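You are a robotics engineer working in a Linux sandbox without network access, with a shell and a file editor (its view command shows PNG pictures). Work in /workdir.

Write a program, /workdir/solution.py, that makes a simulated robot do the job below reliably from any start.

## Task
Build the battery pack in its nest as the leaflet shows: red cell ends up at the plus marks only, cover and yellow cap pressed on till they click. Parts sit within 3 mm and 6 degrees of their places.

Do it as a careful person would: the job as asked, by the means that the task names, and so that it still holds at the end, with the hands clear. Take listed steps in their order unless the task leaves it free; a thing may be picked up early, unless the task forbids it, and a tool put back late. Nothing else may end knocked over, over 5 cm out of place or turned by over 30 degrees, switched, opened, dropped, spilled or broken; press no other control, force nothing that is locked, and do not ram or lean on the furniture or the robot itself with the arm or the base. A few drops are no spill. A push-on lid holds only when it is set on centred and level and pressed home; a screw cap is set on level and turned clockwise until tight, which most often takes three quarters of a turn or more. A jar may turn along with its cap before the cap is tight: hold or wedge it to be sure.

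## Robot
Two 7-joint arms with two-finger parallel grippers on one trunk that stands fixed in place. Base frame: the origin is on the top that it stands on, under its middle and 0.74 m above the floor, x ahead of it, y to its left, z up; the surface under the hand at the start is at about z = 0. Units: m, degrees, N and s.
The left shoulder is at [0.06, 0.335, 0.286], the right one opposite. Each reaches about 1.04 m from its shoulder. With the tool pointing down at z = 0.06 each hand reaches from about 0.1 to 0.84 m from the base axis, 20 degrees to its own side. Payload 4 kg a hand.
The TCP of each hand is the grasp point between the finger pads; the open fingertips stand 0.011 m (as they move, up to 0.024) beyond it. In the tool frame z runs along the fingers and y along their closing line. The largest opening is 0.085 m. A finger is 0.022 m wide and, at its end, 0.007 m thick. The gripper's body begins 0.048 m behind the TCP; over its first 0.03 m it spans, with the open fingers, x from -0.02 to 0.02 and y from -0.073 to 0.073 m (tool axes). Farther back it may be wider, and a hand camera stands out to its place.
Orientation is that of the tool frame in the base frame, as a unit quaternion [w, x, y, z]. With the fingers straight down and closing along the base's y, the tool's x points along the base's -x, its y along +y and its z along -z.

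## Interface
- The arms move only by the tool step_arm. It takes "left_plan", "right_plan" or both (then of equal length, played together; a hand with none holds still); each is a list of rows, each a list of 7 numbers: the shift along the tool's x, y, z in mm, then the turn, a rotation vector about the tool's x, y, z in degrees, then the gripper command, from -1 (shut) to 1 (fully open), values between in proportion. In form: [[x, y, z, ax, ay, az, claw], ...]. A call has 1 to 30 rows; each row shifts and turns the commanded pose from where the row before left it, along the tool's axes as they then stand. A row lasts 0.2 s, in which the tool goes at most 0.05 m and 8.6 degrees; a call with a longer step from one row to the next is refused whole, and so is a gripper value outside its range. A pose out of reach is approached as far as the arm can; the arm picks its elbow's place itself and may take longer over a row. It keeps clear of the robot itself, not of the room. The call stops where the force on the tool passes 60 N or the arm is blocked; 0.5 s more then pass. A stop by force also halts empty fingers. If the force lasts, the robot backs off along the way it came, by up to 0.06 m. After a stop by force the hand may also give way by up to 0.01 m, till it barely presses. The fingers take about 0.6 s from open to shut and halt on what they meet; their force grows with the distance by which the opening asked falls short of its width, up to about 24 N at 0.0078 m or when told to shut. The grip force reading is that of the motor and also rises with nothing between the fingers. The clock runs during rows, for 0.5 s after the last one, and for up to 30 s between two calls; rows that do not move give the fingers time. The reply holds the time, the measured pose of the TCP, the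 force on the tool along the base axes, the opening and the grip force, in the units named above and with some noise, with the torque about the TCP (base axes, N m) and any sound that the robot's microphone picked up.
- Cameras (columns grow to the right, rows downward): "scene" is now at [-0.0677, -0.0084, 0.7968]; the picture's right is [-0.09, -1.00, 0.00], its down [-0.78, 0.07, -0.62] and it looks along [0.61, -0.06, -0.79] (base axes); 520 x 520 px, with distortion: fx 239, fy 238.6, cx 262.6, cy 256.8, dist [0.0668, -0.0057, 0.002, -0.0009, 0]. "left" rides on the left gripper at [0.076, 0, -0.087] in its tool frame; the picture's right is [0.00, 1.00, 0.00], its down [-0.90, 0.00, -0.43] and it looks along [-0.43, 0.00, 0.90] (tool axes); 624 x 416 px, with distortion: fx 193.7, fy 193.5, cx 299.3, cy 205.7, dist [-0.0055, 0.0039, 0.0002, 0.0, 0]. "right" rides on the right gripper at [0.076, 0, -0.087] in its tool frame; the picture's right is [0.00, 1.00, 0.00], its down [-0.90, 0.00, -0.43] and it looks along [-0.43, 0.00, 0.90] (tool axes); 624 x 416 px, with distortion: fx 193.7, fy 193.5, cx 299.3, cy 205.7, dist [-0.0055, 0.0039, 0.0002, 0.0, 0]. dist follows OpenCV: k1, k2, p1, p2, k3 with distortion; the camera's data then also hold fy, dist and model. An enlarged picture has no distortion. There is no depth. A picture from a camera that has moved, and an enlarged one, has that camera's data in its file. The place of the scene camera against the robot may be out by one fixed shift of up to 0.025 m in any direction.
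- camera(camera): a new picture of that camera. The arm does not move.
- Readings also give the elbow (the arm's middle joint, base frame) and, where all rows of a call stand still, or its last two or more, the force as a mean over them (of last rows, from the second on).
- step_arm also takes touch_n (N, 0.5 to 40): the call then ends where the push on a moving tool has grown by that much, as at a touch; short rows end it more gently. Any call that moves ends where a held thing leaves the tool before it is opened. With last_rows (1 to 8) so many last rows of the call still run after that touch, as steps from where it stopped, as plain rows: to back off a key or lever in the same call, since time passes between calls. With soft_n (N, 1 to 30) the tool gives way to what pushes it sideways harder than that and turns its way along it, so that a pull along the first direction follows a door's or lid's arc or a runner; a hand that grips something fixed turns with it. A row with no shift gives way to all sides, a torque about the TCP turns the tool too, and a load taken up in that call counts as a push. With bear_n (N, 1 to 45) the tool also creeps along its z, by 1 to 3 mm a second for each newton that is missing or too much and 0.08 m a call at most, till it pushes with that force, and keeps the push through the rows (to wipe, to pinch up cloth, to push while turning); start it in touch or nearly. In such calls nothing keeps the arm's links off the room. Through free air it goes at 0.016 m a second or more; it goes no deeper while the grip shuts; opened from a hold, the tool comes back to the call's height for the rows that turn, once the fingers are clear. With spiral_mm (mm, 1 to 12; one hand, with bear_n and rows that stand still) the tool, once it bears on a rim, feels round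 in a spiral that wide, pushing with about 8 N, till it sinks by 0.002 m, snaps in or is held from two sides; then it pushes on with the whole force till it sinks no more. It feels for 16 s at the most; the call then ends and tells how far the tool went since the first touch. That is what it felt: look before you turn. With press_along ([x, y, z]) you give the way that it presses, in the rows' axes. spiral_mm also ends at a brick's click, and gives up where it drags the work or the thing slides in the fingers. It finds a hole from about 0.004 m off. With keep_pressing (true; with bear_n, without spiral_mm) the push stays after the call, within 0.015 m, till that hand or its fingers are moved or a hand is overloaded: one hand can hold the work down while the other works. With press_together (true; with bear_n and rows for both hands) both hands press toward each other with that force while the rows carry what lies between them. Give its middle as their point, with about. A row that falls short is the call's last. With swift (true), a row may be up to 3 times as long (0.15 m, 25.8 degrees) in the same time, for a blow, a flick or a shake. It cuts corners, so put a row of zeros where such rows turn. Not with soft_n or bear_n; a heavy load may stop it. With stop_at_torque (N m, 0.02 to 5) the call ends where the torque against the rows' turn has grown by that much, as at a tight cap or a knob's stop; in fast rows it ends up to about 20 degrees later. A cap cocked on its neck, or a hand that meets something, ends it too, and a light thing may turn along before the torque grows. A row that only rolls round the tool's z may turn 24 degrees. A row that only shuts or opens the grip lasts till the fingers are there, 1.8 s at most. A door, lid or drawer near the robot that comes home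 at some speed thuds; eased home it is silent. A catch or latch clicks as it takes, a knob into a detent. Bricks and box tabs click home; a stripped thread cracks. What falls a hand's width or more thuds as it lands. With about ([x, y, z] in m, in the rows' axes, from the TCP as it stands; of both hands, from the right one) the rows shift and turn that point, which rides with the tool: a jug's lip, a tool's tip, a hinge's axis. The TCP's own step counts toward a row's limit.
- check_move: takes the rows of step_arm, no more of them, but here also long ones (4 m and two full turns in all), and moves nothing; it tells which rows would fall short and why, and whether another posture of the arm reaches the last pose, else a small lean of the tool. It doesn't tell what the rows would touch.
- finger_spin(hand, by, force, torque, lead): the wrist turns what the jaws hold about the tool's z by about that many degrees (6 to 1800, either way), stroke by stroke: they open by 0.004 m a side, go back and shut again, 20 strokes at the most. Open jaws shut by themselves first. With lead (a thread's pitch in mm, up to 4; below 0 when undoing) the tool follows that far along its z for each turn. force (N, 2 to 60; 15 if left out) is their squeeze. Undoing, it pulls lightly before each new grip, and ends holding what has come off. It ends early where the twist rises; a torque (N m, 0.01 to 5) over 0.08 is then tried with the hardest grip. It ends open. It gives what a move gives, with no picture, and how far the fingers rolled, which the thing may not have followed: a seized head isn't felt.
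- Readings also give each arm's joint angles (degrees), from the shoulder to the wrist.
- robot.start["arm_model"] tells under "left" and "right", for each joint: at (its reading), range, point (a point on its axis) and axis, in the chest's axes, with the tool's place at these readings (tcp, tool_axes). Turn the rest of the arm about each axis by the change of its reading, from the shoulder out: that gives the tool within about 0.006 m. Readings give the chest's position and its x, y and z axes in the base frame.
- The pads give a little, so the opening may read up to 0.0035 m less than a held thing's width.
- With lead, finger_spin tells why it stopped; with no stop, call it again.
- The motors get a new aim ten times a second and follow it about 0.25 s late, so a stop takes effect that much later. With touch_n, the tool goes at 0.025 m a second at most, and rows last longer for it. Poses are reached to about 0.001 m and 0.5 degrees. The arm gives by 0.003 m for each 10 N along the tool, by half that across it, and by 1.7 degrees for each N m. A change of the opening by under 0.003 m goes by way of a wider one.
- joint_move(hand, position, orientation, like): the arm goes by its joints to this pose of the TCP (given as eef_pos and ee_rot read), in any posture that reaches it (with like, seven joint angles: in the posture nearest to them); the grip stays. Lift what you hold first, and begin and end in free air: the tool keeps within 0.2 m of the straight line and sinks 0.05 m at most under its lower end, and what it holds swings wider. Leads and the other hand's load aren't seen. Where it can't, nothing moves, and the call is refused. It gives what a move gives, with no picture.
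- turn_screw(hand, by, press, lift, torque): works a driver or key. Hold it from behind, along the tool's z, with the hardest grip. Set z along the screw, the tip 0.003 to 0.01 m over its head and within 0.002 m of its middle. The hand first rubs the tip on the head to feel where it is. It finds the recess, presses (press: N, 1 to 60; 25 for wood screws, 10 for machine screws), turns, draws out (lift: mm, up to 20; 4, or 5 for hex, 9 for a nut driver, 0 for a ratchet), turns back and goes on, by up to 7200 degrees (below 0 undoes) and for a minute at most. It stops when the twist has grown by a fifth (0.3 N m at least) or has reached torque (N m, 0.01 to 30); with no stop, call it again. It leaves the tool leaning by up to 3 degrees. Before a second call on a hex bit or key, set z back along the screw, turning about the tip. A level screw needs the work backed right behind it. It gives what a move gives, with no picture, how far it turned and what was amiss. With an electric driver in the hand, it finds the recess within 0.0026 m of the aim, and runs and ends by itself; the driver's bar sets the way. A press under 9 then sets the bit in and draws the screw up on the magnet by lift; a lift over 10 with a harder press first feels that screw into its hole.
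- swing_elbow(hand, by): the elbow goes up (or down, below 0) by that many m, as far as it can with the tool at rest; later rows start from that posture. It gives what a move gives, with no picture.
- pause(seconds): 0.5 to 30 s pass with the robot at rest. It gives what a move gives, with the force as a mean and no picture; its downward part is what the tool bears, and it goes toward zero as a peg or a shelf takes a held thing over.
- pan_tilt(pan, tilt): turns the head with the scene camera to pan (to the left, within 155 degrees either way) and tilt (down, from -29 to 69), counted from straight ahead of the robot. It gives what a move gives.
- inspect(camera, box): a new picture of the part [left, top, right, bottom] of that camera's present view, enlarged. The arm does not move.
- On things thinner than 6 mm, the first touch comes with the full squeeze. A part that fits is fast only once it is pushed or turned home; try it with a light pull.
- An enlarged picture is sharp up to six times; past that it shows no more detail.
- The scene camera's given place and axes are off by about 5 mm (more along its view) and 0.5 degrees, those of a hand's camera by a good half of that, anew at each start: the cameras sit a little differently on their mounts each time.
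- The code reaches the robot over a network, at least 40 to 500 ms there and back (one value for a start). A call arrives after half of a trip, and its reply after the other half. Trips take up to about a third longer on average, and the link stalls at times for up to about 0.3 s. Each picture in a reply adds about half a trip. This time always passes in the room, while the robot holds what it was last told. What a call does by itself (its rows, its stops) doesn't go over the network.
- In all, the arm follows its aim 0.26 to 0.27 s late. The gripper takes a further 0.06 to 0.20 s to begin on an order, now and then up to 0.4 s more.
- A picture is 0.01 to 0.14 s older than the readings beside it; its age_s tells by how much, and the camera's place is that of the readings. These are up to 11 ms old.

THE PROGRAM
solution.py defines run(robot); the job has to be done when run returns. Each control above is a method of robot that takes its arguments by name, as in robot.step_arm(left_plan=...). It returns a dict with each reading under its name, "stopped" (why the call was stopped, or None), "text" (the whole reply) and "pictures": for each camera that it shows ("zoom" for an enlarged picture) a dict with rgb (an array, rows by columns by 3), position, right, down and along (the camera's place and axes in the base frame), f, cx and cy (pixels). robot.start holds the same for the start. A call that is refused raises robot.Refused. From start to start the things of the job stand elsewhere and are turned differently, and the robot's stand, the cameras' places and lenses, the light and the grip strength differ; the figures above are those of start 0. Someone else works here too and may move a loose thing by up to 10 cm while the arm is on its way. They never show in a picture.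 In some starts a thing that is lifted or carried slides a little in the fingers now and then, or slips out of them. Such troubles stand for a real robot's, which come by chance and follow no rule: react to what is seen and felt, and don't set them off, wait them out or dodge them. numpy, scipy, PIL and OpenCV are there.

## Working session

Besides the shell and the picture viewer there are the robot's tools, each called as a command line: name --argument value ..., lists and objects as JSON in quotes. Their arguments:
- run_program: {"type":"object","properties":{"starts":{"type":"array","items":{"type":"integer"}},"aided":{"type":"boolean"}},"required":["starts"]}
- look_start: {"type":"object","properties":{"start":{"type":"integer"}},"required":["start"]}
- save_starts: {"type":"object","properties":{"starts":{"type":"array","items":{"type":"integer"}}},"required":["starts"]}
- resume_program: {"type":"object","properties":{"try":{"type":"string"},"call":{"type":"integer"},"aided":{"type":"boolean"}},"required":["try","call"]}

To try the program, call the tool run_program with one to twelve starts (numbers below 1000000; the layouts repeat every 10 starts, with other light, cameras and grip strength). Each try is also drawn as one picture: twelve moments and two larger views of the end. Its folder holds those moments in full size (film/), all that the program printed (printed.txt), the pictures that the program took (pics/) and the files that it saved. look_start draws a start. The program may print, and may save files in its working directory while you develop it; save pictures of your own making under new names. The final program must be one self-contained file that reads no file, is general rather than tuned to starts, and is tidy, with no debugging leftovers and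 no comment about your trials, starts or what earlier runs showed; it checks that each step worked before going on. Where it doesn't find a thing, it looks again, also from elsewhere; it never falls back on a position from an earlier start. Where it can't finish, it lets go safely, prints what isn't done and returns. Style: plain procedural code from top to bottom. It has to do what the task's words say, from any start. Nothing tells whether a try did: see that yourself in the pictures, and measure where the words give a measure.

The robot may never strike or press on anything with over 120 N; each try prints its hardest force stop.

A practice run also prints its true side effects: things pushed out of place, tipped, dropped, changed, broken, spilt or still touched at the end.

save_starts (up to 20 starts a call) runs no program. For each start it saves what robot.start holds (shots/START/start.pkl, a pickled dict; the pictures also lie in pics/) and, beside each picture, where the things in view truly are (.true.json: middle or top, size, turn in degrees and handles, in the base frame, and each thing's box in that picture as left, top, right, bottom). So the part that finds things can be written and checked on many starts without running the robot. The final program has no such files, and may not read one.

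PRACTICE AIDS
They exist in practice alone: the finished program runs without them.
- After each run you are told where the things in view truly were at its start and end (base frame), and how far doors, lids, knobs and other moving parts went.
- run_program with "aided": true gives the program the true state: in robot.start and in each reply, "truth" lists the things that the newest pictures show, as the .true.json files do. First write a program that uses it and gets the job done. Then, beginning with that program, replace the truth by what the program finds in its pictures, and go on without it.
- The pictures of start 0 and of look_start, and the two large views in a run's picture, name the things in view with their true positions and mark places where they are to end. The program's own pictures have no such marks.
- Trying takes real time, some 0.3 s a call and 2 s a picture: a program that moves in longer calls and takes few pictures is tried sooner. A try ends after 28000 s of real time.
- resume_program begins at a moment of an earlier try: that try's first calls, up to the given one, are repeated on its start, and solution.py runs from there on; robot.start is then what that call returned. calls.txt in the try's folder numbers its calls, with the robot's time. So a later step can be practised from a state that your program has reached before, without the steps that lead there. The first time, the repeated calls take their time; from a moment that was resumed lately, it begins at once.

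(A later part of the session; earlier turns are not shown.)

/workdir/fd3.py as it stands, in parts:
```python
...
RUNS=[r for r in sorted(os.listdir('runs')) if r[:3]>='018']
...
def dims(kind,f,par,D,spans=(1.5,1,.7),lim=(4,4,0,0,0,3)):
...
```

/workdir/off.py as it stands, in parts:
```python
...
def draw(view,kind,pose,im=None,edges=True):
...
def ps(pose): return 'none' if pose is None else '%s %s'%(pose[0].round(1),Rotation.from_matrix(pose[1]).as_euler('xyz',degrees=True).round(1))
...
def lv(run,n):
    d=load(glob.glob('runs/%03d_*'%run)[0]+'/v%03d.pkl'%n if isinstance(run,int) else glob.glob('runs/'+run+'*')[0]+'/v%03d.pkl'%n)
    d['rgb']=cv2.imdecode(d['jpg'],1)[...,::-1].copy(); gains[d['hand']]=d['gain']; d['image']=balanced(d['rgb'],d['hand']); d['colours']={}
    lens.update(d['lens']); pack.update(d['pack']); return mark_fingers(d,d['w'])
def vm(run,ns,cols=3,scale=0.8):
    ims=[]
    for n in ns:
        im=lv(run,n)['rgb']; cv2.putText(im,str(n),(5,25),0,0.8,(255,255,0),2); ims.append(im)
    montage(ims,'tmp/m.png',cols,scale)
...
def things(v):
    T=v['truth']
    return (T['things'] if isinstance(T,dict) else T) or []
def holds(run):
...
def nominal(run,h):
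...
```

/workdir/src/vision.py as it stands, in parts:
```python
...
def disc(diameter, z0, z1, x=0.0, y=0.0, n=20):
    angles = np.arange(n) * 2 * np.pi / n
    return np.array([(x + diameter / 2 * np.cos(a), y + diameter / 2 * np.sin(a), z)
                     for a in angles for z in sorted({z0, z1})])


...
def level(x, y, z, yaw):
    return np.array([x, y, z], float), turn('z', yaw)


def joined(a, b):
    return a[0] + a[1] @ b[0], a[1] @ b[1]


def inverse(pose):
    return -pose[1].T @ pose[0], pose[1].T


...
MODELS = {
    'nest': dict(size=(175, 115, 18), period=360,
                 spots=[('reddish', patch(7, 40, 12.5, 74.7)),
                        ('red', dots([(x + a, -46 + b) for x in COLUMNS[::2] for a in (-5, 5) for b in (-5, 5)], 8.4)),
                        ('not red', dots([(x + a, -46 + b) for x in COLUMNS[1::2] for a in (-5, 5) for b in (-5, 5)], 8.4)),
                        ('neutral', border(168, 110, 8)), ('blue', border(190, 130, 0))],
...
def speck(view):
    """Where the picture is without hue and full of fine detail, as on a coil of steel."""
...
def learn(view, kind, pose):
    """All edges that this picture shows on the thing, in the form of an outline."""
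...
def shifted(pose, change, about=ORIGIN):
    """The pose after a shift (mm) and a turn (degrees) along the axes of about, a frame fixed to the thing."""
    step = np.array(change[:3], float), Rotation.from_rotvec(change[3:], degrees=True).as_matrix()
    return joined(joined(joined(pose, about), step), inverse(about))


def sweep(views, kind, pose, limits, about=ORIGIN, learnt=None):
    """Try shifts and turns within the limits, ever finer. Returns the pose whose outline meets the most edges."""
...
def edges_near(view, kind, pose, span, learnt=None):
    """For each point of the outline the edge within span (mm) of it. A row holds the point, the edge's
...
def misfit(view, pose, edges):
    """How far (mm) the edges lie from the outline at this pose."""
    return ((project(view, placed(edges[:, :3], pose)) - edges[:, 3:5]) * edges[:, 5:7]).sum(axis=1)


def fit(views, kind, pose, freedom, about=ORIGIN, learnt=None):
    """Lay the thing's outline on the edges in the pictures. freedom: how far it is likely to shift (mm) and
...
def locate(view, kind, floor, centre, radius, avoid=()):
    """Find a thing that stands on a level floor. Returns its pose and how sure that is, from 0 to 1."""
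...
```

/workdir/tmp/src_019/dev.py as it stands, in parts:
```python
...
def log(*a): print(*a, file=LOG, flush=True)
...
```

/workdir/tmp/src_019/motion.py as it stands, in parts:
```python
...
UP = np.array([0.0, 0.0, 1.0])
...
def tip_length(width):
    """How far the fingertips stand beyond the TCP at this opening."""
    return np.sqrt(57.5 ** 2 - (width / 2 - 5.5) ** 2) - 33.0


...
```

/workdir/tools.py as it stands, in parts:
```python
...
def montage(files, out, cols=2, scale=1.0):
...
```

```bash
cd /workdir && cat src/dev.py && cat off.py && cat tmp/h.py && cat lg.sh mk.sh && cat tools.py && ls && ls tries | tail -40; nproc
```

```text
# ==== DEV
import pickle, time, traceback
np.set_printoptions(suppress=True, precision=1, linewidth=200)
LOG = open('log.txt', 'w')
def log(*a): print(*a, file=LOG, flush=True)
def ps(p): return 'none' if p is None else '%s%s' % (p[0].round(1), Rotation.from_matrix(p[1]).as_euler('xyz', degrees=True).round(1))
D = dict(n=0, calls=0, truth=None)
def wrap_(name, after=None, before=None):
    f = globals()[name]
    def g(*a, **k):
        if before: before(*a, **k)
        r = f(*a, **k)
        if after: after(r, *a, **k)
        return r
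    globals()[name] = g
def a_look(v, robot, hand, points=None):
    D['n'] += 1; v['n'] = D['n']
    d = {k: x for k, x in v.items() if k not in ('image', 'colours', 'covered', 'fingers')}; d['jpg'] = cv2.imencode('.png', D['rgb'][..., ::-1])[1]; d['gain'] = gains.get(hand); d['truth'] = D['truth']
    d['lens'] = dict(lens); d['pack'] = dict(pack); d['w'] = opening(hand)
    pickle.dump(d, open('v%03d.pkl' % D['n'], 'wb'))
wrap_('look', a_look)
wrap_('locate', lambda r, v, kind, floor, c, rad, avoid=(): (rad < 200 or r[1] > .2) and log('  locate v%d' % v['n'], kind, ps(r[0]), '%.2f' % r[1]))
wrap_('calibrate', lambda r, *a: log('calib', ps(r), mount))
wrap_('grasp', lambda r, robot, name, p: log('  picked', p['hand'], 'psi %.0f' % heading(p['hand'], tcp(p['hand']))[0], 'grip', p['grip'][0], 'held', p['held'][0], 'w %.1f' % p['holds'], 'f', now[p['hand'] + '_finger_force'], 'lean %.0f' % (180 - tilt_of(p['grip'][1]))))
def a_hold(r, robot, name, plan):
    h, share, old = plan['last']; hand = plan['hand']
    t = ''
    if D['truth']:
        c = joined(joined(tcp(hand), h), (UP * MODELS[kinds[name]]['size'][2] / 2, np.eye(3)))[0]
        T = D['truth']['things'] if isinstance(D['truth'], dict) else D['truth']
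        if T:
            q = min(T, key=lambda q: np.linalg.norm(np.array(q['centre']) * 1000 - c)); t = 'truth-est %s tilt %s' % (np.array(q['centre']) * 1000 - c, q.get('tilt'))
    log('  hold v%d' % D['n'], h[0] - old[0], Rotation.from_matrix(h[1] @ old[1].T).as_rotvec(degrees=True), '%.2f' % share, 'SLID' if r else '', t)
wrap_('check_hold', a_hold)
wrap_('insert', lambda r, robot, name, plan, end, *a: log('  inserted', ps(joined(inverse(end), joined(tcp(plan['hand']), plan['held'])))))
wrap_('check_place', lambda r, robot, hand, name, goal: log('  after v%d' % D['n'], ps(joined(inverse(goal), pack['after'][0])), '%.2f' % pack['after'][1]))
wrap_('measure', lambda r, robot, kind, pose: log('  RETRY measure v%d' % D['n'], kind, ps(pose), '->', ps(r[0]), '%.2f' % r[1], pack.get('after', [0, 0])[1]))
wrap_('put_back', None, lambda robot, name, plan: log('  RETRY', traceback.format_exc().strip().split('\n')[-1], 'call', D['calls']))
wrap_('press_home', None, lambda *a: log('  RETRY press_home'))
wrap_('fit_in', None, lambda robot, name, *a, **k: log(name, 'call', D['calls'], 't', now['clock']))
run0 = run
def run(robot):
    t0 = time.time()
    def hook(name):
        f = getattr(robot, name)
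        def g(**k):
            D['calls'] += 1
            r = f(**k)
            if name == 'inspect': D['rgb'] = r['pictures']['zoom']['rgb']; D['truth'] = r.get('truth')
            extra = [l for l in r['text'].split('\n') if not l.startswith(('left', 'right', 'clock', 'chest', 'head ', 'truth')) and 'as much as was asked' not in l]
            if extra and name != 'inspect': log('    >> call', D['calls'], r.get('clock'), *[l[:230] for l in extra])
            if r.get('stopped') and name == 'step_arm':
                h = 'left' if 'left_plan' in k else 'right'; log('    stop', D['calls'], np.array(r[h + '_eef_pos']) * 1000, r[h + '_wrist_force'], 'w', r[h + '_gripper_width'])
            return r
        setattr(robot, name, g)
    for n in ('step_arm', 'inspect', 'joint_move'): hook(n)
    try: run0(robot)
    except Exception: log(traceback.format_exc()); print(traceback.format_exc()[-400:])
    log('END', D['calls'], now['clock'], 'real %.0f' % (time.time() - t0))
import sys,time
from tools import montage,load,glob,C0,Image
exec(open('src/motion.py').read()+open('src/vision.py').read())
np.set_printoptions(precision=2,suppress=True,linewidth=200)
CAM=np.load('tmp/cam.npy')
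def mkview(f,hand=None,cal=True):
    p=load(f); hand=hand or p['hand']; t,R=p['tcp']
    if abs(t).max()<5: t=t*1000
    C=np.stack([p['right'],p['down'],p['along']],1); m=(CAM[:6] if hand=='left' else CAM[6:])*cal
    eye=t+C@C0.T@(np.array([76.4,0,-86.6])+m[:3]); C=C@Rotation.from_rotvec(m[3:],degrees=True).as_matrix()
    w=p.get('w',85)
    return mark_fingers(dict(rgb=p['rgb'],image=balanced(p['rgb'],hand),colours={},eye=eye,axes=C,f=p['f'],centre=np.array([p['cx'],p['cy']]),tool=(t,R)),w)
def draw(view,kind,pose,im=None,edges=True):
    im=np.ascontiguousarray(view['rgb'].copy()) if im is None else im
    if pose is None: return im
    if edges:
        e=edges_near(view,kind,pose,1.0); m=misfit(view,pose,e)
        for q,c,d in zip(project(view,placed(e[:,:3],pose)),e[:,7],m):
            cv2.circle(im,tuple((q*16).astype(int)),20,(0,255,255) if c and abs(d)<0.5 else (255,0,255),-1,cv2.LINE_AA,4)
    else:
        for n,P in MODELS[kind]['edges']: cv2.polylines(im,[(cv2.convexHull(project(view,placed(P,pose)).astype(np.float32))*16).astype(np.int32)],True,(255,0,255),1,cv2.LINE_AA,4)
    return im
def ps(pose): return 'none' if pose is None else '%s %s'%(pose[0].round(1),Rotation.from_matrix(pose[1]).as_euler('xyz',degrees=True).round(1))
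exec(open('src/main.py').read())
def lv(run,n):
    d=load(glob.glob('runs/%03d_*'%run)[0]+'/v%03d.pkl'%n if isinstance(run,int) else glob.glob('runs/'+run+'*')[0]+'/v%03d.pkl'%n)
    d['rgb']=cv2.imdecode(d['jpg'],1)[...,::-1].copy(); gains[d['hand']]=d['gain']; d['image']=balanced(d['rgb'],d['hand']); d['colours']={}
    lens.update(d['lens']); pack.update(d['pack']); return mark_fingers(d,d['w'])
def vm(run,ns,cols=3,scale=0.8):
    ims=[]
    for n in ns:
        im=lv(run,n)['rgb']; cv2.putText(im,str(n),(5,25),0,0.8,(255,255,0),2); ims.append(im)
    montage(ims,'tmp/m.png',cols,scale)
import re
NAMES={'pack shell':'shell','pack cell':'cell','cell frame':'frame','narrow bus plate':'narrow plate','wide bus plate':'wide plate','protection board':'board'}
def things(v):
    T=v['truth']
    return (T['things'] if isinstance(T,dict) else T) or []
def holds(run):
    out=[]
    for l in open('runs/%s/log.txt'%run):
        m=re.match(r'  locate v(\d+) ([a-z ]+) \[(.*?)\]\[(.*?)\]',l)
        if m: last=(int(m[1]),m[2],level(*np.array(m[3].split(),float),float(m[4].split()[2])))
        m=re.match(r'  picked .* grip \[(.*?)\] held \[(.*?)\]',l)
        if m:
            ref=run<'019' or not last[1].endswith(('cell','plate'))
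            out.append(dict(kind=last[1],hover=last[0],ref=last[0]+ref,pose=last[2],held=np.array(m[2].split(),float),views=[]))
        m=re.match(r'  hold v(\d+)',l)
        if m and out: out[-1]['views'].append(int(m[1]))
    return out
def nominal(run,h):
    a=lv(run,h['ref']); R=a['tool'][1].T@h['pose'][1]
    if 'cell' in h['kind']: R=turn('z',90)@DOWN
    elif h['kind']=='spring': R=DOWN
    else:
        c=[turn('y',-l)@upright(y).T for y in (0,90,180,270) for l in (0,15,-15,30,-30)]
        R=min(c,key=lambda c:angle_between(c,R))
    return a,(h['held'],R)
exec(open('fd3.py').read())
R={}
for run in RUNS[int(sys.argv[1])::2]:
  nc=0
  for h in holds(run):
    kind=h['kind']
    if not h['views']: continue
    nc+='cell' in kind
    if 'cell' in kind and nc>3: continue
    a,held=nominal(run,h); b=lv(run,h['views'][0])
    L=None if kind.endswith(('cell','plate')) else learn(a,kind,joined(a['tool'],held)); P=joined(b['tool'],held)
    f,sh=slide(b,kind,P,b['w'],L); e=joined(inverse(b['tool']),f); d=e[0]-held[0]
    r=[d[0],d[2],Rotation.from_matrix(e[1]@held[1].T).as_rotvec(degrees=True)[1],sh]
    if max(map(abs,r[:3]))>1.5 or sh<0.5:
        c=joined(f,(UP*MODELS[kind]['size'][2]/2,np.eye(3)))[0]; q=min(things(b),key=lambda q:np.linalg.norm(np.array(q['centre'])*1000-c)); t=np.array(q['centre'])*1000-c
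        print(run,h['views'][0],kind,np.round(r,1),*((t.round(1),q['tilt']) if np.linalg.norm(t)<15 else ()))
    else: R.setdefault(kind,[]).append(r)
if sys.argv[1]=='0':
  for k,v in R.items():
    v=np.array(v); print(k,len(v),'mean',v.mean(0),'sd',v.std(0)[:3],'min share %.2f'%v[:,3].min())
for d in runs/$1; do echo "== $d"; awk '/ call [0-9]+ t /{part=$1" "$2} /SLID|>>|Error|RETRY/{print substr(part,1,10) "|" substr($0,1,150)}' $d/log.txt | grep -v "heard: snap" | sed 's/; the commanded.*//; s/  */ /g' | head -${2:-8}; done
cat src/motion.py src/vision.py src/main.py src/dev.py > solution.py; python -m py_compile solution.py
import numpy as np, cv2, json, pickle
from PIL import Image
def montage(files, out, cols=2, scale=1.0):
    ims=[np.array(Image.open(f).convert('RGB')) if isinstance(f,str) else f for f in files]
    if scale!=1: ims=[cv2.resize(i,None,fx=scale,fy=scale,interpolation=cv2.INTER_CUBIC if scale>1 else cv2.INTER_AREA) for i in ims]
    h=max(i.shape[0] for i in ims); w=max(i.shape[1] for i in ims)
    rows=(len(ims)+cols-1)//cols
    M=np.zeros((rows*h,cols*w,3),np.uint8)
    for k,i in enumerate(ims):
        if i.ndim==2: i=np.dstack([i]*3)
        M[k//cols*h:k//cols*h+i.shape[0],k%cols*w:k%cols*w+i.shape[1]]=i
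    Image.fromarray(M).save(out)
from scipy.spatial.transform import Rotation as Rot
from scipy import ndimage as ndi
from scipy.optimize import least_squares
import glob
np.set_printoptions(precision=3,suppress=True,linewidth=200)
def load(f): return pickle.load(open(f,'rb'))
def last(): return sorted(glob.glob('runs/*'))[-1]+'/'
def tproj(pic,P):
    d=np.asarray(P,float)-pic['position']; z=d@pic['along']
    return np.stack([pic['cx']+pic['f']*(d@pic['right'])/z, pic['cy']+pic['f']*(d@pic['down'])/z],-1)
def tortho(pic,c,yaw,hu,hv,z,res=0.0002):
    a=np.radians(yaw); eu=np.array([np.cos(a),np.sin(a),0]); ev=np.array([-np.sin(a),np.cos(a),0])
    U,V=np.meshgrid(np.arange(-hu,hu+res/2,res),np.arange(hv,-hv-res/2,-res))
    P=np.array([c[0],c[1],z])+U[...,None]*eu+V[...,None]*ev
    uv=tproj(pic,P).astype(np.float32)
    return cv2.remap(pic['rgb'],uv[...,0],uv[...,1],cv2.INTER_CUBIC),P
C0=Rot.from_euler('xyz',[-25.5,0,90],degrees=True).as_matrix()
CAL0={'left':([-3.855,0.977,0.978],[0.306,-0.073,-0.337],[0,0,0]),'right':([0.836,-1.436,-2.239],[0.029,-0.144,0.15],[1.984,0.37,0.313])}
def fix0(p,hand):
    t,r,o=CAL0[hand]; p=dict(p); C=np.stack([p['right'],p['down'],p['along']],1)
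    p['position']=p['position']+C@C0.T@np.array(t)/1000-np.array(o)/1000
    C=C@Rot.from_rotvec(np.radians(r)).as_matrix(); p['right'],p['down'],p['along']=C.T
    return p
def gridded(pic,c,yaw,hu,hv,z,res=0.00015,step=10,gamma=1,label=''):
    im=tortho(pic,c,yaw,hu,hv,z,res)[0]
    if gamma!=1: im=(255*(im/255.)**gamma).astype(np.uint8)
    im=np.ascontiguousarray(im); o=im.copy()
    for u in range(-int(hu*1000)//step*step,int(hu*1000)+1,step):
        x=int(round((u/1000+hu)/res)); cv2.line(o,(x,0),(x,im.shape[0]),(255,0,255),1); cv2.putText(im,str(u),(x+2,12),0,0.4,(255,255,0),1)
    for v in range(-int(hv*1000)//step*step,int(hv*1000)+1,step):
        y=int(round((hv-v/1000)/res)); cv2.line(o,(0,y),(im.shape[1],y),(255,0,255),1); cv2.putText(im,str(v),(2,y-2),0,0.4,(255,255,0),1)
    im=cv2.addWeighted(im,0.7,o,0.3,0); cv2.putText(im,label+' z=%.1f'%(z*1000),(30,im.shape[0]-5),0,0.5,(255,255,255),1)
    return im
__pycache__
ba.py
base.py
fd2.py
fd3.py
fitdims.py
lg.sh
mk.sh
off.py
pics
runs
shots
solution.py
src
start0
tmp
tools.py
2ls: cannot access 'tries': No such file or directory
```

```bash
cd /workdir && ls runs | tail -30 && cat fd3.py && grep -n "spring" runs/019_*/log.txt | grep locate | head -40
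```

```text
011_start0
012_start0
013_start0
014_start0
015_start0
016_start11
017_start11
017_start13
018_start20
018_start21
018_start22
018_start23
018_start24
018_start25
018_start26
018_start27
018_start28
018_start29
019_start13
019_start22
019_start24
019_start25
019_start28
019_start29
019_start30
019_start32
019_start34
019_start35
019_start36
019_start38
exec(open('off.py').read())
import os
RUNS=[r for r in sorted(os.listdir('runs')) if r[:3]>='018']
def data(kind,which=('hover','ref','hold'),limit=8):
    out=[]
    for run in RUNS:
        hs=[h for h in holds(run) if h['kind']==kind][:1]
        for h in hs:
            a,held=nominal(run,h)
            if 'hover' in which: out.append((lv(run,h['ref']-1),h['pose']))
            if 'ref' in which: out.append((a,joined(a['tool'],held)))
            if 'hold' in which and h['views']:
                b=lv(run,h['views'][0]); out.append((b,joined(b['tool'],held)))
    return out
def dims(kind,f,par,D,spans=(1.5,1,.7),lim=(4,4,0,0,0,3)):
    keys=list(par); x=np.array([par[k] for k in keys],float); D=list(D)
    def setm(x): MODELS[kind]['edges']=f(**dict(zip(keys,x)))
    for span in spans:
        setm(x); base=MODELS[kind]['edges']
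        D=[(v,fit([v],kind,sweep([v],kind,p,lim) if span==spans[0] else p,lim)[0]) for v,p in D]
        # per piece edges, with marks as barycentric combos
        E=[]
        for v,p in D:
            e=edges_near(v,kind,p,span); n=len(e); 
            idx=[];W=[]
            for m in e[:,:3]:
                best=None
                for i,(nm,P) in enumerate(base):
                    if nm is None: continue
                    A=P[:,None];B=P[None]; d=B-A; L=(d*d).sum(-1)+1e-9; t=(((m-A)*d).sum(-1)/L).clip(0,1); r=np.linalg.norm(A+t[...,None]*d-m,axis=-1)
                    a,b=np.unravel_index(r.argmin(),r.shape)
                    if best is None or r[a,b]<best[0]-1e-6: best=(r[a,b],i,a,b,t[a,b])
                idx.append(best[1:])
            E.append((e,np.array(idx)))
        off=np.cumsum([0]+[len(P) for _,P in base])
        def res(z,split=False):
            P=np.vstack([P for _,P in f(**dict(zip(keys,z[:len(keys)])))]); out=[]
            for k,((v,p),(e,ix)) in enumerate(zip(D,E)):
                i=off[ix[:,0].astype(int)]; m=P[i+ix[:,1].astype(int)]*(1-ix[:,3:])+P[i+ix[:,2].astype(int)]*ix[:,3:]
                c=z[len(keys)+3*k:][:3]
                out.append(misfit(v,shifted(p,[c[0],c[1],0,0,0,c[2]]),np.c_[m,e[:,3:]])*(1 if split else e[:,7]>0))
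            return out if split else np.concatenate(out+[0.1*(z[:len(keys)]-x),0.05*z[len(keys):]])
        z=least_squares(res,np.r_[x,np.zeros(3*len(D))],loss='cauchy',f_scale=0.2,max_nfev=12).x; x=z[:len(keys)]
    print(kind,dict(zip(keys,x.round(2).tolist())))
    r=np.concatenate(res(z,True)); ix=np.concatenate([i[:,0] for e,i in E]); ok=np.concatenate([e[:,7]>0 for e,i in E])
    print('  ',[(base[int(i)][0],int((ix==i).sum()/len(D)),round(float((ok&(abs(r)<.4))[ix==i].mean()),2)) for i in np.unique(ix)])
    setm(x); return D
runs/019_start13/log.txt:128:  locate v65 spring [536.  242.6   4. ][0. 0. 0.] 0.48
runs/019_start13/log.txt:129:  locate v66 spring [517.7 224.6   4. ][0. 0. 0.] 0.00
runs/019_start13/log.txt:130:  locate v67 spring [535.4 243.    0. ][0. 0. 0.] 0.53
runs/019_start13/log.txt:131:  locate v67 spring [535.5 243.    4. ][0. 0. 0.] 0.53
runs/019_start22/log.txt:141:  locate v72 spring [523.8 313.7   4. ][0. 0. 0.] 0.37
runs/019_start22/log.txt:142:  locate v73 spring [507.1 333.    4. ][0. 0. 0.] 0.00
runs/019_start22/log.txt:143:  locate v75 spring [411.9 -62.5   0. ][0. 0. 0.] 0.39
runs/019_start22/log.txt:144:  locate v75 spring [412.8 -60.    4. ][0. 0. 0.] 0.33
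runs/019_start22/log.txt:145:  locate v77 spring [411.6  -4.1   0. ][0. 0. 0.] 0.33
runs/019_start22/log.txt:146:  locate v77 spring [412.1  -5.9   4. ][0. 0. 0.] 0.33
runs/019_start22/log.txt:147:  locate v78 spring [ 456.8 -208.8    4. ][0. 0. 0.] 0.28
runs/019_start22/log.txt:150:  locate v81 spring [523.7 313.3   4. ][0. 0. 0.] 0.42
runs/019_start22/log.txt:151:  locate v82 spring [498.2 313.7   4. ][0. 0. 0.] 0.00
runs/019_start22/log.txt:152:  locate v84 spring [413.5 -93.    0. ][0. 0. 0.] 0.41
runs/019_start22/log.txt:153:  locate v84 spring [415.2 -90.5   4. ][0. 0. 0.] 0.41
runs/019_start22/log.txt:154:  locate v86 spring [411.9  -5.    0. ][0. 0. 0.] 0.33
runs/019_start22/log.txt:155:  locate v86 spring [407.7  28.9   4. ][0. 0. 0.] 0.40
runs/019_start22/log.txt:156:  locate v87 spring [ 504.4 -207.2    4. ][0. 0. 0.] 0.33
runs/019_start22/log.txt:159:  locate v90 spring none 0.00
runs/019_start22/log.txt:160:  locate v92 spring [412.2 -63.9   0. ][0. 0. 0.] 0.39
runs/019_start22/log.txt:161:  locate v92 spring [412.2 -55.6   4. ][0. 0. 0.] 0.33
runs/019_start22/log.txt:162:  locate v95 spring [ 457.  -206.5    0. ][0. 0. 0.] 0.22
runs/019_start22/log.txt:165:  locate v98 spring [539.  341.3   4. ][0. 0. 0.] 0.07
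runs/019_start22/log.txt:166:  locate v100 spring [420.8 -53.6   4. ][0. 0. 0.] 0.26
runs/019_start22/log.txt:167:  locate v101 spring [590.2 364.5   0. ][0. 0. 0.] 0.23
runs/019_start22/log.txt:168:  locate v101 spring [589. 365.   4.][0. 0. 0.] 0.23
runs/019_start22/log.txt:169:  locate v102 spring [412.9  -5.3   0. ][0. 0. 0.] 0.26
runs/019_start22/log.txt:170:  locate v102 spring [ 466.8 -392.3    4. ][0. 0. 0.] 0.31
runs/019_start22/log.txt:171:  locate v103 spring [ 456.9 -209.     4. ][0. 0. 0.] 0.22
runs/019_start22/log.txt:174:  locate v106 spring [538.  339.5   4. ][0. 0. 0.] 0.05
runs/019_start22/log.txt:175:  locate v108 spring [408.6 -56.9   0. ][0. 0. 0.] 0.26
runs/019_start22/log.txt:176:  locate v109 spring [590.4 364.9   0. ][0. 0. 0.] 0.23
runs/019_start22/log.txt:177:  locate v110 spring [412.9  -4.3   0. ][0. 0. 0.] 0.33
runs/019_start22/log.txt:178:  locate v111 spring [ 456.5 -206.9    0. ][0. 0. 0.] 0.33
runs/019_start22/log.txt:179:  locate v111 spring [ 456.7 -209.3    4. ][0. 0. 0.] 0.33
runs/019_start22/log.txt:182:  locate v114 spring [546.2 346.7   4. ][0. 0. 0.] 0.04
runs/019_start24/log.txt:130:  locate v66 spring [548.  168.8   4. ][0. 0. 0.] 0.40
runs/019_start24/log.txt:131:  locate v67 spring [547.8 168.8   4. ][0. 0. 0.] 0.34
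runs/019_start25/log.txt:136:  locate v70 spring [537.5 404.1   4. ][0. 0. 0.] 0.56
runs/019_start25/log.txt:137:  locate v71 spring [537.2 404.3   4. ][0. 0. 0.] 0.40
```

```bash
cd /workdir && cat > tmp/sp.py <<'E'
exec(open('off.py').read())
ims=[]
for run,n in (('019_start22',72),('019_start22',73),('019_start13',66),('019_start36',69),('019_start24',67),('019_start22',75)):
    v=lv(run,n); s=speck(v)
    ims+= [v['rgb'],(s*255).astype(np.uint8)]
    print(run,n,v['eye'],v['f'])
montage(ims,'tmp/m.png',4,0.6)
E
python tmp/sp.py
```

```text
019_start22 72 [592.91 311.81 223.56] 1143.1
019_start22 73 [595.52 312.07 144.83] 1143.1
019_start13 66 [603.96 241.29 142.46] 1143.1
019_start36 69 [590.61 415.09 152.58] 1143.1
019_start24 67 [621.01 169.62 148.28] 1143.1
019_start22 75 [474.18 187.63 414.28] 322.4
```

View /workdir/tmp/m.png

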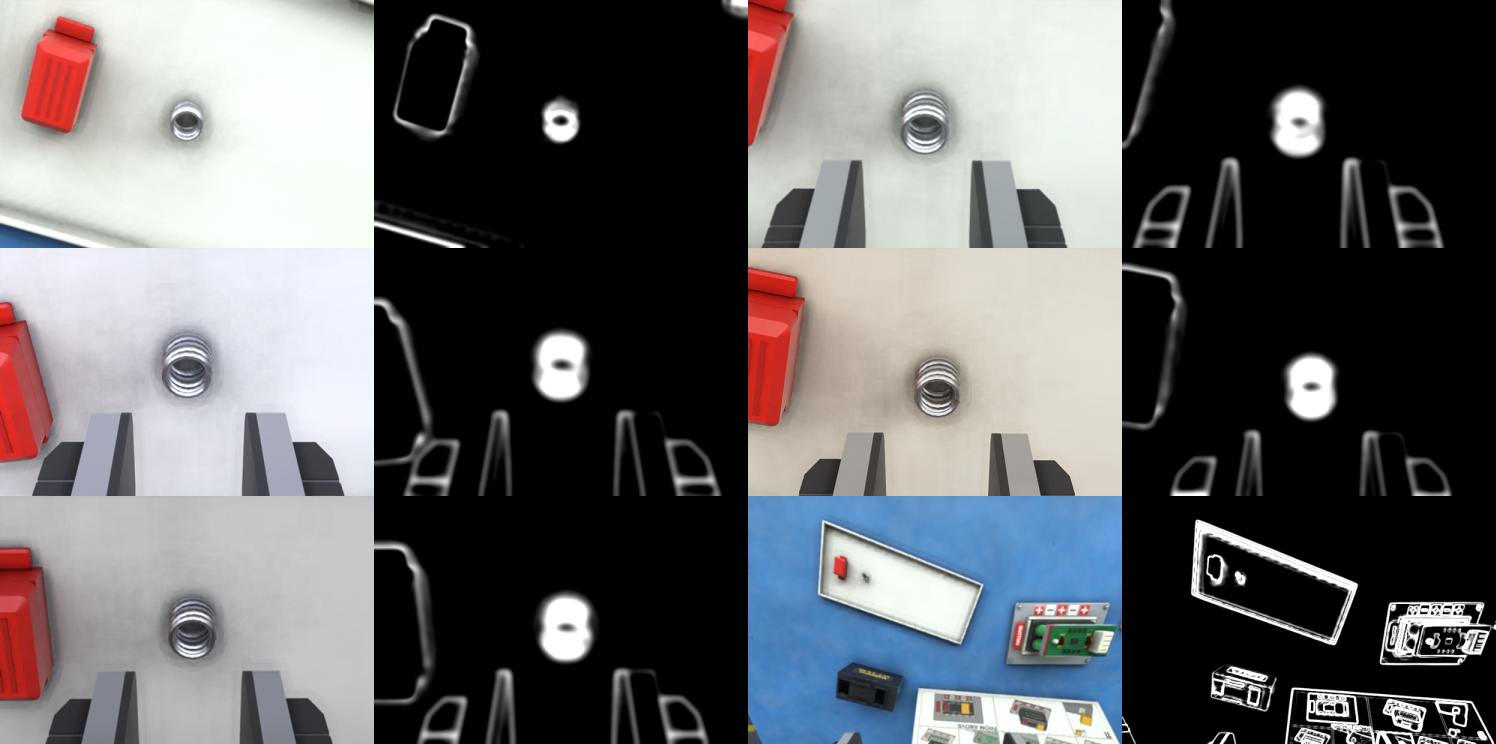

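```bash
cd /workdir && cat > tmp/sp.py <<'E'
exec(open('fd3.py').read())
# truth-referenced spring views
D=[]
for run in RUNS:
    for l in open('runs/%s/log.txt'%run):
        m=re.match(r'  locate v(\d+) spring',l)
        if m:
            v=lv(run,int(m[1]))
            if v['f']<900 or not v['truth']: continue
            q=[q for q in things(v) if 'spring' in q['name']]
            if q and (q[0].get('tilt') or 0)<2 and q[0]['centre'][2]<0.02: D.append((run,v,np.array(q[0]['centre'])*1000,q[0].get('size')))
print(len(D),D[0][2:])
pickle=__import__('pickle')
for d,h,z0 in ((10.4,12,0),(11,12.5,0),(11.4,12.3,-.3)):
    MODELS['spring']['edges']=[('steel',disc(d,z0,h))]
    out=[]
    for run,v,c,_ in D:
        p=level(c[0]+3,c[1]-2,4,0)
        f,s=locate(v,'spring',4,p[0],28)
        if f is None: print(run,v['n'],'none'); continue
        _,sh=fit([v],'spring',f,(1,1,0,0,0,0))
        e=edges_near(v,'spring',f,1.0)
        out.append([*(f[0]-c)[:2],s,sh,np.mean(misfit(v,f,e))])
    out=np.array(out); print(d,h,z0,out.mean(0),out.std(0),out.min(0))
E
python tmp/sp.py
```

```text
Traceback (most recent call last):
  File "/workdir/tmp/sp.py", line 12, in <module>
    print(len(D),D[0][2:])
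                 ~^^^
IndexError: list index out of range
```

```bash
cd /workdir && cat > tmp/q.py <<'E'
exec(open('off.py').read())
for run,n in (('019_start22',73),('019_start36',69)):
    v=lv(run,n); print([(q['name'],q['centre']) for q in things(v)])
E
python tmp/q.py; ls runs/019_start22 | head -20; ls runs/019_start22/ | grep -v '^v' ; ls shots | head -30; ls shots/0
```

```text
[('pack shell', [0.425, -0.05, 0.02]), ('pack cell', [0.412, -0.093, 0.043]), ('pack cell', [0.412, -0.05, 0.043]), ('pack cell', [0.437, -0.071, 0.043]), ('pack cell', [0.437, -0.028, 0.043]), ('pack cell', [0.412, -0.007, 0.043]), ('pack cell', [0.438, -0.093, 0.043]), ('pack cell', [0.412, -0.071, 0.043]), ('pack cell', [0.412, -0.028, 0.043]), ('pack cell', [0.437, -0.05, 0.043]), ('pack cell', [0.437, -0.007, 0.043]), ('cell frame', [0.425, -0.05, 0.074]), ('narrow bus plate', [0.425, -0.092, 0.085]), ('wide bus plate', [0.425, -0.061, 0.085]), ('wide bus plate', [0.425, -0.018, 0.085]), ('protection board', [0.426, -0.05, 0.092])]
[('pack shell', [0.425, 0.05, 0.02]), ('pack cell', [0.413, 0.007, 0.043]), ('pack cell', [0.412, 0.05, 0.043]), ('pack cell', [0.438, 0.028, 0.043]), ('pack cell', [0.437, 0.072, 0.043]), ('pack cell', [0.412, 0.093, 0.043]), ('pack cell', [0.438, 0.007, 0.043]), ('pack cell', [0.413, 0.029, 0.043]), ('pack cell', [0.413, 0.072, 0.043]), ('pack cell', [0.437, 0.05, 0.043]), ('pack cell', [0.438, 0.093, 0.043]), ('cell frame', [0.425, 0.05, 0.074]), ('narrow bus plate', [0.426, 0.007, 0.085]), ('wide bus plate', [0.425, 0.039, 0.085]), ('wide bus plate', [0.425, 0.082, 0.085]), ('protection board', [0.425, 0.049, 0.092])]
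calls.txt
film
film.png
log.txt
pics
printed.txt
solution.py
v001.pkl
v002.pkl
v003.pkl
v004.pkl
v005.pkl
v006.pkl
v007.pkl
v008.pkl
v009.pkl
v010.pkl
v011.pkl
v012.pkl
v013.pkl
calls.txt
film
film.png
log.txt
pics
printed.txt
solution.py
0
1
2
3
4
5
6
7
8
9
pics
start.pkl
```

```bash
cd /workdir && cat > tmp/sp.py <<'E'
exec(open('fd3.py').read())
D=[]
for run in RUNS:
    for h in holds(run):
        if h['kind']=='spring' and h['pose'][0][2]==4: D.append((run,lv(run,h['hover']),h['pose'],h))
print(len(D))
f=lambda d,z0,h:[('steel',disc(d,z0,h))]
dims('spring',f,dict(d=11,z0=0,h=12),[(v,p) for _,v,p,_ in D],lim=(3,3,0,0,0,0))
ims=[]
for run,v,p,h in D:
    f,s=locate(v,'spring',4,p[0]+[4,-3,0],28)
    print(run,v['n'],(f[0]-p[0]).round(1),'%.2f'%s, end=' | ')
    a,held=nominal(run,h); P=joined(a['tool'],held)
    g,sh=fit([a],'spring',P,(2,2,0,0,0,0)); print('ref',(g[0]-P[0]).round(1),'%.2f'%sh,end=' | ')
    if h['views']:
        b=lv(run,h['views'][0]); P=joined(b['tool'],held); g,sh=fit([b],'spring',P,(.02,.02,3,0,0,0)); print('hold',(g[0]-P[0]).round(1),'%.2f'%sh,end='')
        if len(ims)<12: ims+=[draw(v,'spring',f),draw(a,'spring',joined(a['tool'],held)),draw(b,'spring',P),(speck(b)*255).astype(np.uint8)]
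    print()
montage(ims,'tmp/m.png',4,0.6)
E
python tmp/sp.py
```

```text
14
spring {'d': 11.14, 'z0': 0.92, 'h': 10.76}
   [('steel', 41, 0.82)]
018_start20 80 [-0.1  0.1  0. ] 0.61 | ref [ 0.2 -0.   0. ] 0.80 | hold [-0.  -0.  -0.4] 0.74
018_start21 84 [-0.2 -0.   0. ] 0.66 | ref [-0.1  0.5  0. ] 0.83 | hold [ 0.  -0.   0.3] 0.69
018_start23 86 [0.  0.1 0. ] 0.64 | ref [-0.3  0.2 -0. ] 1.00 | hold [-0. -0.  0.] 0.85
018_start27 80 [ 0. -0.  0.] 0.64 | ref [-0.3  0.2  0. ] 0.86 | hold [-0.  -0.   0.2] 0.72
019_start13 67 [-4.3 -2.5  0. ] 0.00 | ref [0. 0. 0.] 0.00 | hold [-0.   0.   2.3] 0.94
019_start24 67 [-0.2  0.2  0. ] 0.94 | ref [-1.2  0.   0. ] 0.89 | hold [-0.  -0.   1.2] 0.68
019_start25 71 [0.1 0.1 0. ] 0.98 | ref [-0.6 -0.3  0. ] 0.94 | hold [-0.  -0.   0.1] 0.88
019_start29 86 [-0.3 -0.   0. ] 0.95 | ref [-0.9 -0.  -0. ] 0.91 | hold [0.  0.  0.8] 0.75
019_start30 67 [0. 0. 0.] 0.85 | ref [-0.4 -0.3  0. ] 0.91 | hold [-0.   0.  -0.2] 0.78
019_start32 88 [-0.1 -0.1  0. ] 0.98 | ref [-1.1 -0.3 -0. ] 0.85 | hold [ 0.  -0.   2.6] 0.74
019_start34 67 [-0.   0.2  0. ] 0.93 | ref [-1.5 -0.2  0. ] 0.75 | hold [-0.  -0.   1.5] 0.86
019_start35 67 [-0.1 -0.1  0. ] 0.92 | ref [-1.1 -0.2 -0. ] 0.94 | hold [-0.  -0.   0.7] 0.62
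019_start36 70 [-0.8  0.5  0. ] 0.00 | ref [0. 0. 0.] 0.00 | hold [-0.   0.   0.5] 0.45
019_start38 71 [ 0.6 -1.6  0. ] 0.00 | ref [0. 0. 0.] 0.00 | hold [-0.   0.   0.9] 0.36
```

View /workdir/tmp/m.png

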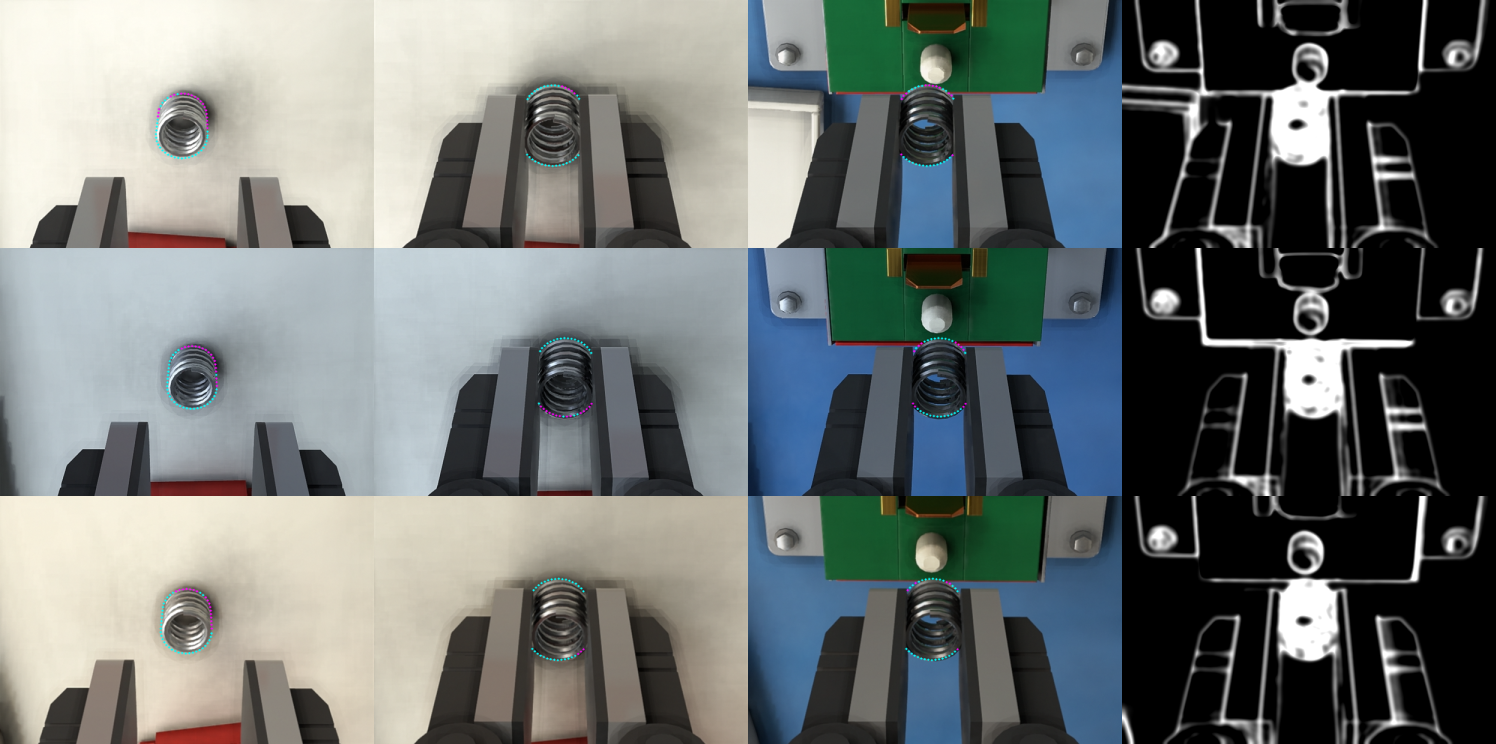

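```bash
cd /workdir && for d in runs/01[6789]*; do awk -v d=$d '/ call [0-9]+ t /{part=$1" "$2} /left the tool|left the fingers|could not be lifted/{print d, part "|" substr($0,1,110)}' $d/log.txt; done; echo; for d in runs/01[89]*; do echo -n "$d: "; awk '/ call [0-9]+ t /{part=$1" "$2} /SLID/{printf "%s; ", part}' $d/log.txt; echo; done
```

```text
runs/018_start25 shell call|    >> call 38 92.0 stopped in row 8 (right hand): the held thing left the tool; the commanded pose is now the
runs/018_start28 cell 5|    >> call 119 224.8 stopped in row 2 (right hand): the held thing left the tool; the commanded pose is now t
runs/019_start28 shell call|    >> call 38 94.6 stopped in row 14 (right hand): the held thing left the tool; the commanded pose is now th
runs/019_start28 shell call|  RETRY <run_path>.Trouble: stopped in row 14 (right hand): the held thing left the tool; the commanded pose i
runs/019_start36 frame call|    >> call 207 425.4 stopped in row 5 (right hand): the held thing left the tool; the commanded pose is now t
runs/019_start36 frame call|  RETRY <run_path>.Trouble: the frame could not be lifted call 207
runs/019_start38 cell 5|    >> call 109 221.7 stopped in row 5 (right hand): the held thing left the tool; the commanded pose is now t
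runs/019_start38 cell 5|  RETRY <run_path>.Trouble: the cell 5 could not be lifted call 109
runs/019_start38 cell 10|  RETRY <run_path>.Trouble: the cell 10 could not be lifted call 133
runs/019_start38 cover call|    >> call 382 668.5 stopped in row 8 (left hand): the held thing left the tool; the commanded pose is now th
runs/019_start38 cover call|  RETRY <run_path>.Trouble: stopped in row 8 (left hand): the held thing left the tool; the commanded pose is 

runs/018_start20: cell 7; cell 3; cell 9; cell 8; cell 4; other wide; 
runs/018_start21: cell 7; cell 9; cell 9; cell 9; cell 9; cell 4; other wide; other wide; wide plate; 
runs/018_start22: cell 7; cell 3; cell 9; cell 4; 
runs/018_start23: cell 1; cell 7; cell 9; cell 2; cell 4; narrow plate; other wide; 
runs/018_start24: cell 9; cell 2; 
runs/018_start25: 
runs/018_start26: cell 3; cell 9; cell 9; cell 9; cell 9; cell 9; cell 9; cell 9; cell 9; cell 9; cell 9; cell 9; cell 9; cell 9; cell 9; cell 9; cell 9; 
runs/018_start27: cell 5; cell 10; cell 2; cell 4; narrow plate; 
runs/018_start28: cell 7; cell 3; cell 9; 
runs/018_start29: 
runs/019_start13: cell 1; cell 3; cell 2; 
runs/019_start22: wide plate; wide plate; wide plate; wide plate; wide plate; 
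runs/019_start24: 
runs/019_start25: frame call; spring call; cover call; cover call; cover call; cover call; cover call; cover call; cover call; cover call; cover call; cover call; cover call; cover call; cover call; cover call; cover call; cover call; cover call; cover call; cover call; cover call; cover call; cover call; cover call; cover call; cover call; cover call; cover call; cover call; cover call; cover call; cover call; cover call; cover call; cover call; cover call; cover call; 
runs/019_start28: 
runs/019_start29: wide plate; wide plate; wide plate; wide plate; wide plate; wide plate; wide plate; wide plate; wide plate; wide plate; wide plate; wide plate; wide plate; 
runs/019_start30: shell call; frame call; other wide; wide plate; 
runs/019_start32: cell 1; wide plate; wide plate; wide plate; wide plate; wide plate; wide plate; wide plate; wide plate; spring call; 
runs/019_start34: 
runs/019_start35: other wide; spring call; 
runs/019_start36: cell 3; board call; spring call; spring call; 
runs/019_start38: spring call; 
```

```bash
cd /workdir && cat > tmp/q.py <<'E'
exec(open('off.py').read())
vm('019_start25',[79,80,81,82,83,84],3,0.8)
E
python tmp/q.py; grep -n -A25 "^cover" runs/019_start25/log.txt | cut -c1-200 | head -40
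```

```text
149:cover call 300 t 554.6
150-  locate v79 cover [320.8 369.    0. ][ 0.   0.  96.8] 0.71
151-  picked left psi 97 grip [ 0.   0.  61.9] held [ 0.2  0.  61.5] w 56.0 f 33.3 lean 0
152-  hold v81 [ 1.2  0.  -0.5] [ 0.   0.4 -0.1] 0.14 SLID truth-est [  0.5   0.6 -67.6] tilt 3
153-    stop 310 [425.6  49.9 180.1] [-0.4, 0.0, -0.3] w 0.056
154-  hold v82 [-6.3  0.   8.5] [  0.  -12.2   0. ] 0.17 SLID truth-est [  1.6   0.1 -62.2] tilt 0
155-    stop 313 [425.6  50.2 180. ] [-0.1, -0.3, 0.5] w 0.056
156-  hold v83 [ 2.2 -0.1 14.4] [-0.1 -0.7 -0.2] 0.17 SLID truth-est [  1.5   0.9 -56. ] tilt 0
157-    stop 316 [425.3  50.4 180.1] [-0.3, 0.1, -0.4] w 0.056
158-  hold v84 [ 1.1  0.  -0.3] [ 0.1  0.6 -0.2] 0.14 SLID truth-est [  1.7  -1.2 -71.1] tilt 0
159-    stop 319 [425.4  50.2 180.8] [-0.2, -0.3, -1.0] w 0.056
160-  hold v85 [ 0.5 -0.1  0.4] [-0.1  0.7  0.2] 0.14 SLID truth-est [  1.5  -2.6 -70.5] tilt 0
161-    stop 322 [424.9  50.7 179.8] [0.4, -1.4, 0.2] w 0.056
162-  hold v86 [-0.1 -0.1  1. ] [-0.1  0.4  0.2] 0.13 SLID truth-est [  2.2  -2.9 -69.3] tilt 0
163-    stop 325 [424.9  50.2 179.4] [-0.3, -1.0, 0.5] w 0.056
164-  hold v87 [ 3.5  0.  16. ] [ 0.   0.9 -0.4] 0.17 SLID truth-est [  2.    0.9 -54. ] tilt 0
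165-    stop 328 [425.7  50.5 179.6] [0.7, 0.8, -0.1] w 0.056
166-  hold v88 [ 0.  -0.1  6. ] [-0.  -7.1 -0.1] 0.19 SLID truth-est [  1.3   2.8 -63.5] tilt 0
167-    stop 331 [425.3  50.  179.5] [-0.9, 0.2, 1.1] w 0.056
168-  hold v89 [ 1.3 -0.1 -0.1] [-0.1  0.8  0.2] 0.15 SLID truth-est [  1.8  -0.6 -70.4] tilt 0
169-    stop 334 [425.3  49.3 179.5] [-0.4, -0.4, 0.2] w 0.056
170-  hold v90 [ 1.2 -0.   0.1] [-0.2  0.8  0.4] 0.15 SLID truth-est [  1.2  -0.3 -69.9] tilt 0
171-    stop 337 [425.5  49.6 179.6] [-0.9, 0.4, -0.1] w 0.056
172-  hold v91 [1.4 0.  7. ] [-0.1 -5.7 -0.3] 0.18 SLID truth-est [  1.8   3.8 -62.9] tilt 0
173-    stop 340 [425.4  49.8 179.9] [-0.5, -0.6, 0.9] w 0.056
174-  hold v92 [-6.3 -0.   8.7] [  0.  -12.2  -0.1] 0.17 SLID truth-est [  1.9  -0.4 -60.7] tilt 0
```

View /workdir/tmp/m.png

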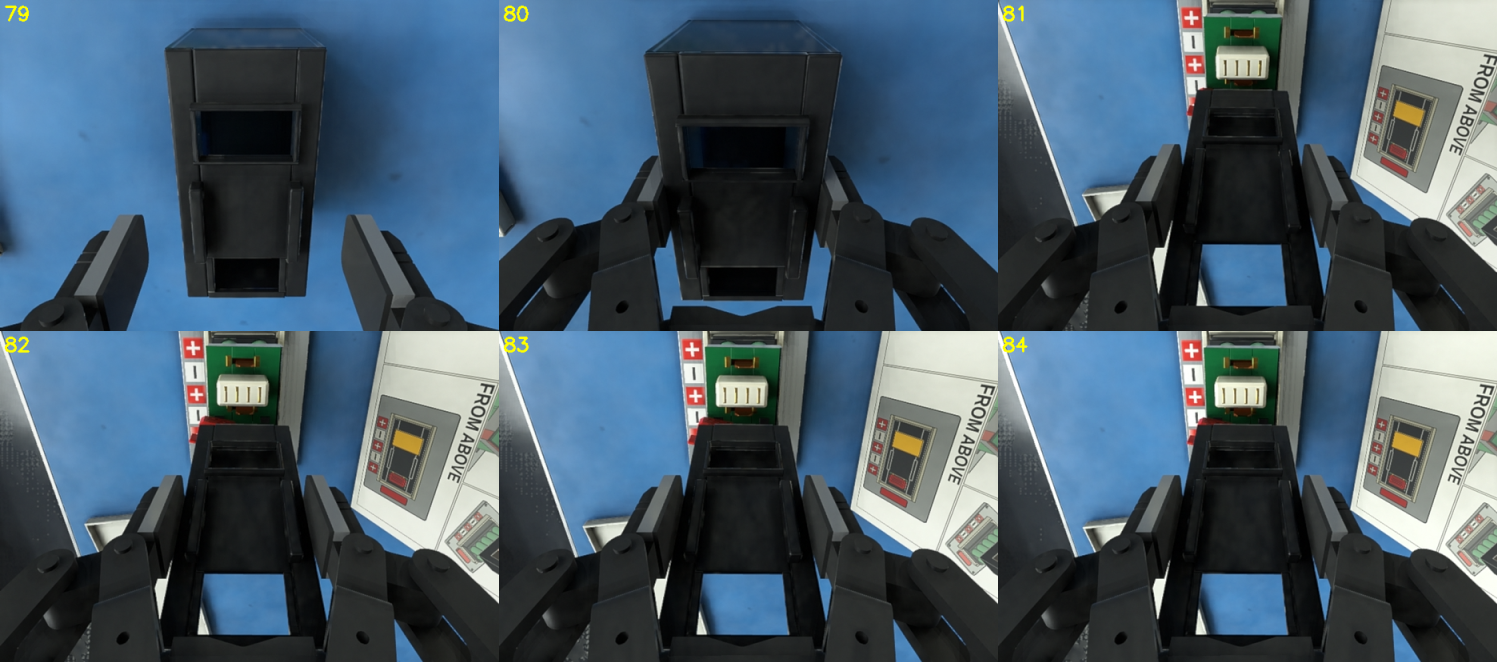

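```bash
cd /workdir && cat > tmp/q.py <<'E'
exec(open('off.py').read())
run='019_start25'
h=[h for h in holds(run) if h['kind']=='cover'][0]
a,held=nominal(run,h); b=lv(run,81); kind='cover'
L=learn(a,kind,joined(a['tool'],held)); pose=joined(b['tool'],held)
p,R=b['tool']; ahead = np.cross(R[:, 1], -UP)
pads = joined(inverse(pose), (p + (tip_length(56) - 7) * R[:, 2], np.c_[ahead, R[:, 1], np.cross(ahead, R[:, 1])]))
ims=[];res=[]
for t in range(-80,81,16):
    P=shifted(pose,[0,0,8,0,t,0],pads); t0=time.time()
    f,s=fit([b],kind,sweep([b],kind,P,(15,0,18,0,10,0),pads),(3,.3,3,.3,3,.3),pads)
    e=joined(inverse(pads),joined(joined(inverse(pose),f),pads))
    g,s2=fit([b],kind,f,(3,.3,3,.3,3,.3),pads,L)
    print(t,ps(e),'%.2f %.2f'%(s,s2),'%.1f'%(time.time()-t0)); res.append((s,f))
res.sort(key=lambda r:-r[0])
montage([draw(b,kind,r[1]) for r in res[:3]]+[draw(a,kind,joined(a['tool'],held))],'tmp/m.png',2,1)
E
python tmp/q.py; sed -n '300,310p' runs/019_start25/calls.txt | cut -c1-250
```

```text
-80 [-5.8  0.3 10.8] [ -5.2 -86.3   5.3] 0.29 0.19 0.2
-64 [ 5.   0.3 23.1] [ -0.1 -63.9   0.3] 0.22 0.15 0.2
-48 [ 2.3 -0.1 27.6] [ -0.  -60.5   0.1] 0.20 0.20 0.2
-32 [ 7.2 -0.2 23.5] [  0.2 -41.7  -0.5] 0.15 0.17 0.2
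-16 [ 5.  -0.2 32.8] [ -0.1 -14.8   0.4] 0.21 0.19 0.2
0 [ 5.7 -0.8 25.3] [-0.4 -1.3 -0.2] 0.23 0.23 0.2
16 [-14.    0.1  18.3] [-0.1 24.1  0.1] 0.21 0.13 0.2
32 [-12.6  -0.1  16.8] [-0.1 24.4  0.2] 0.24 0.12 0.1
48 [-3.6 -0.1 17.5] [-0.3 59.9 -0.2] 0.19 0.11 0.1
64 [-9.2 -0.  13.6] [-0.1 52.   0.1] 0.26 0.09 0.1
80 [ 9.6  0.2 26.6] [ 0.3 85.1  0.6] 0.32 0.13 0.1
300 554.8 s inspect
301 558.2 s step_arm
302 558.4 s inspect
303 560.4 s step_arm
304 563.5 s step_arm
305 565.5 s step_arm
306 565.7 s inspect
307 567.5 s step_arm
308 572.0 s step_arm
309 572.2 s inspect
310 574.2 s step_arm
```

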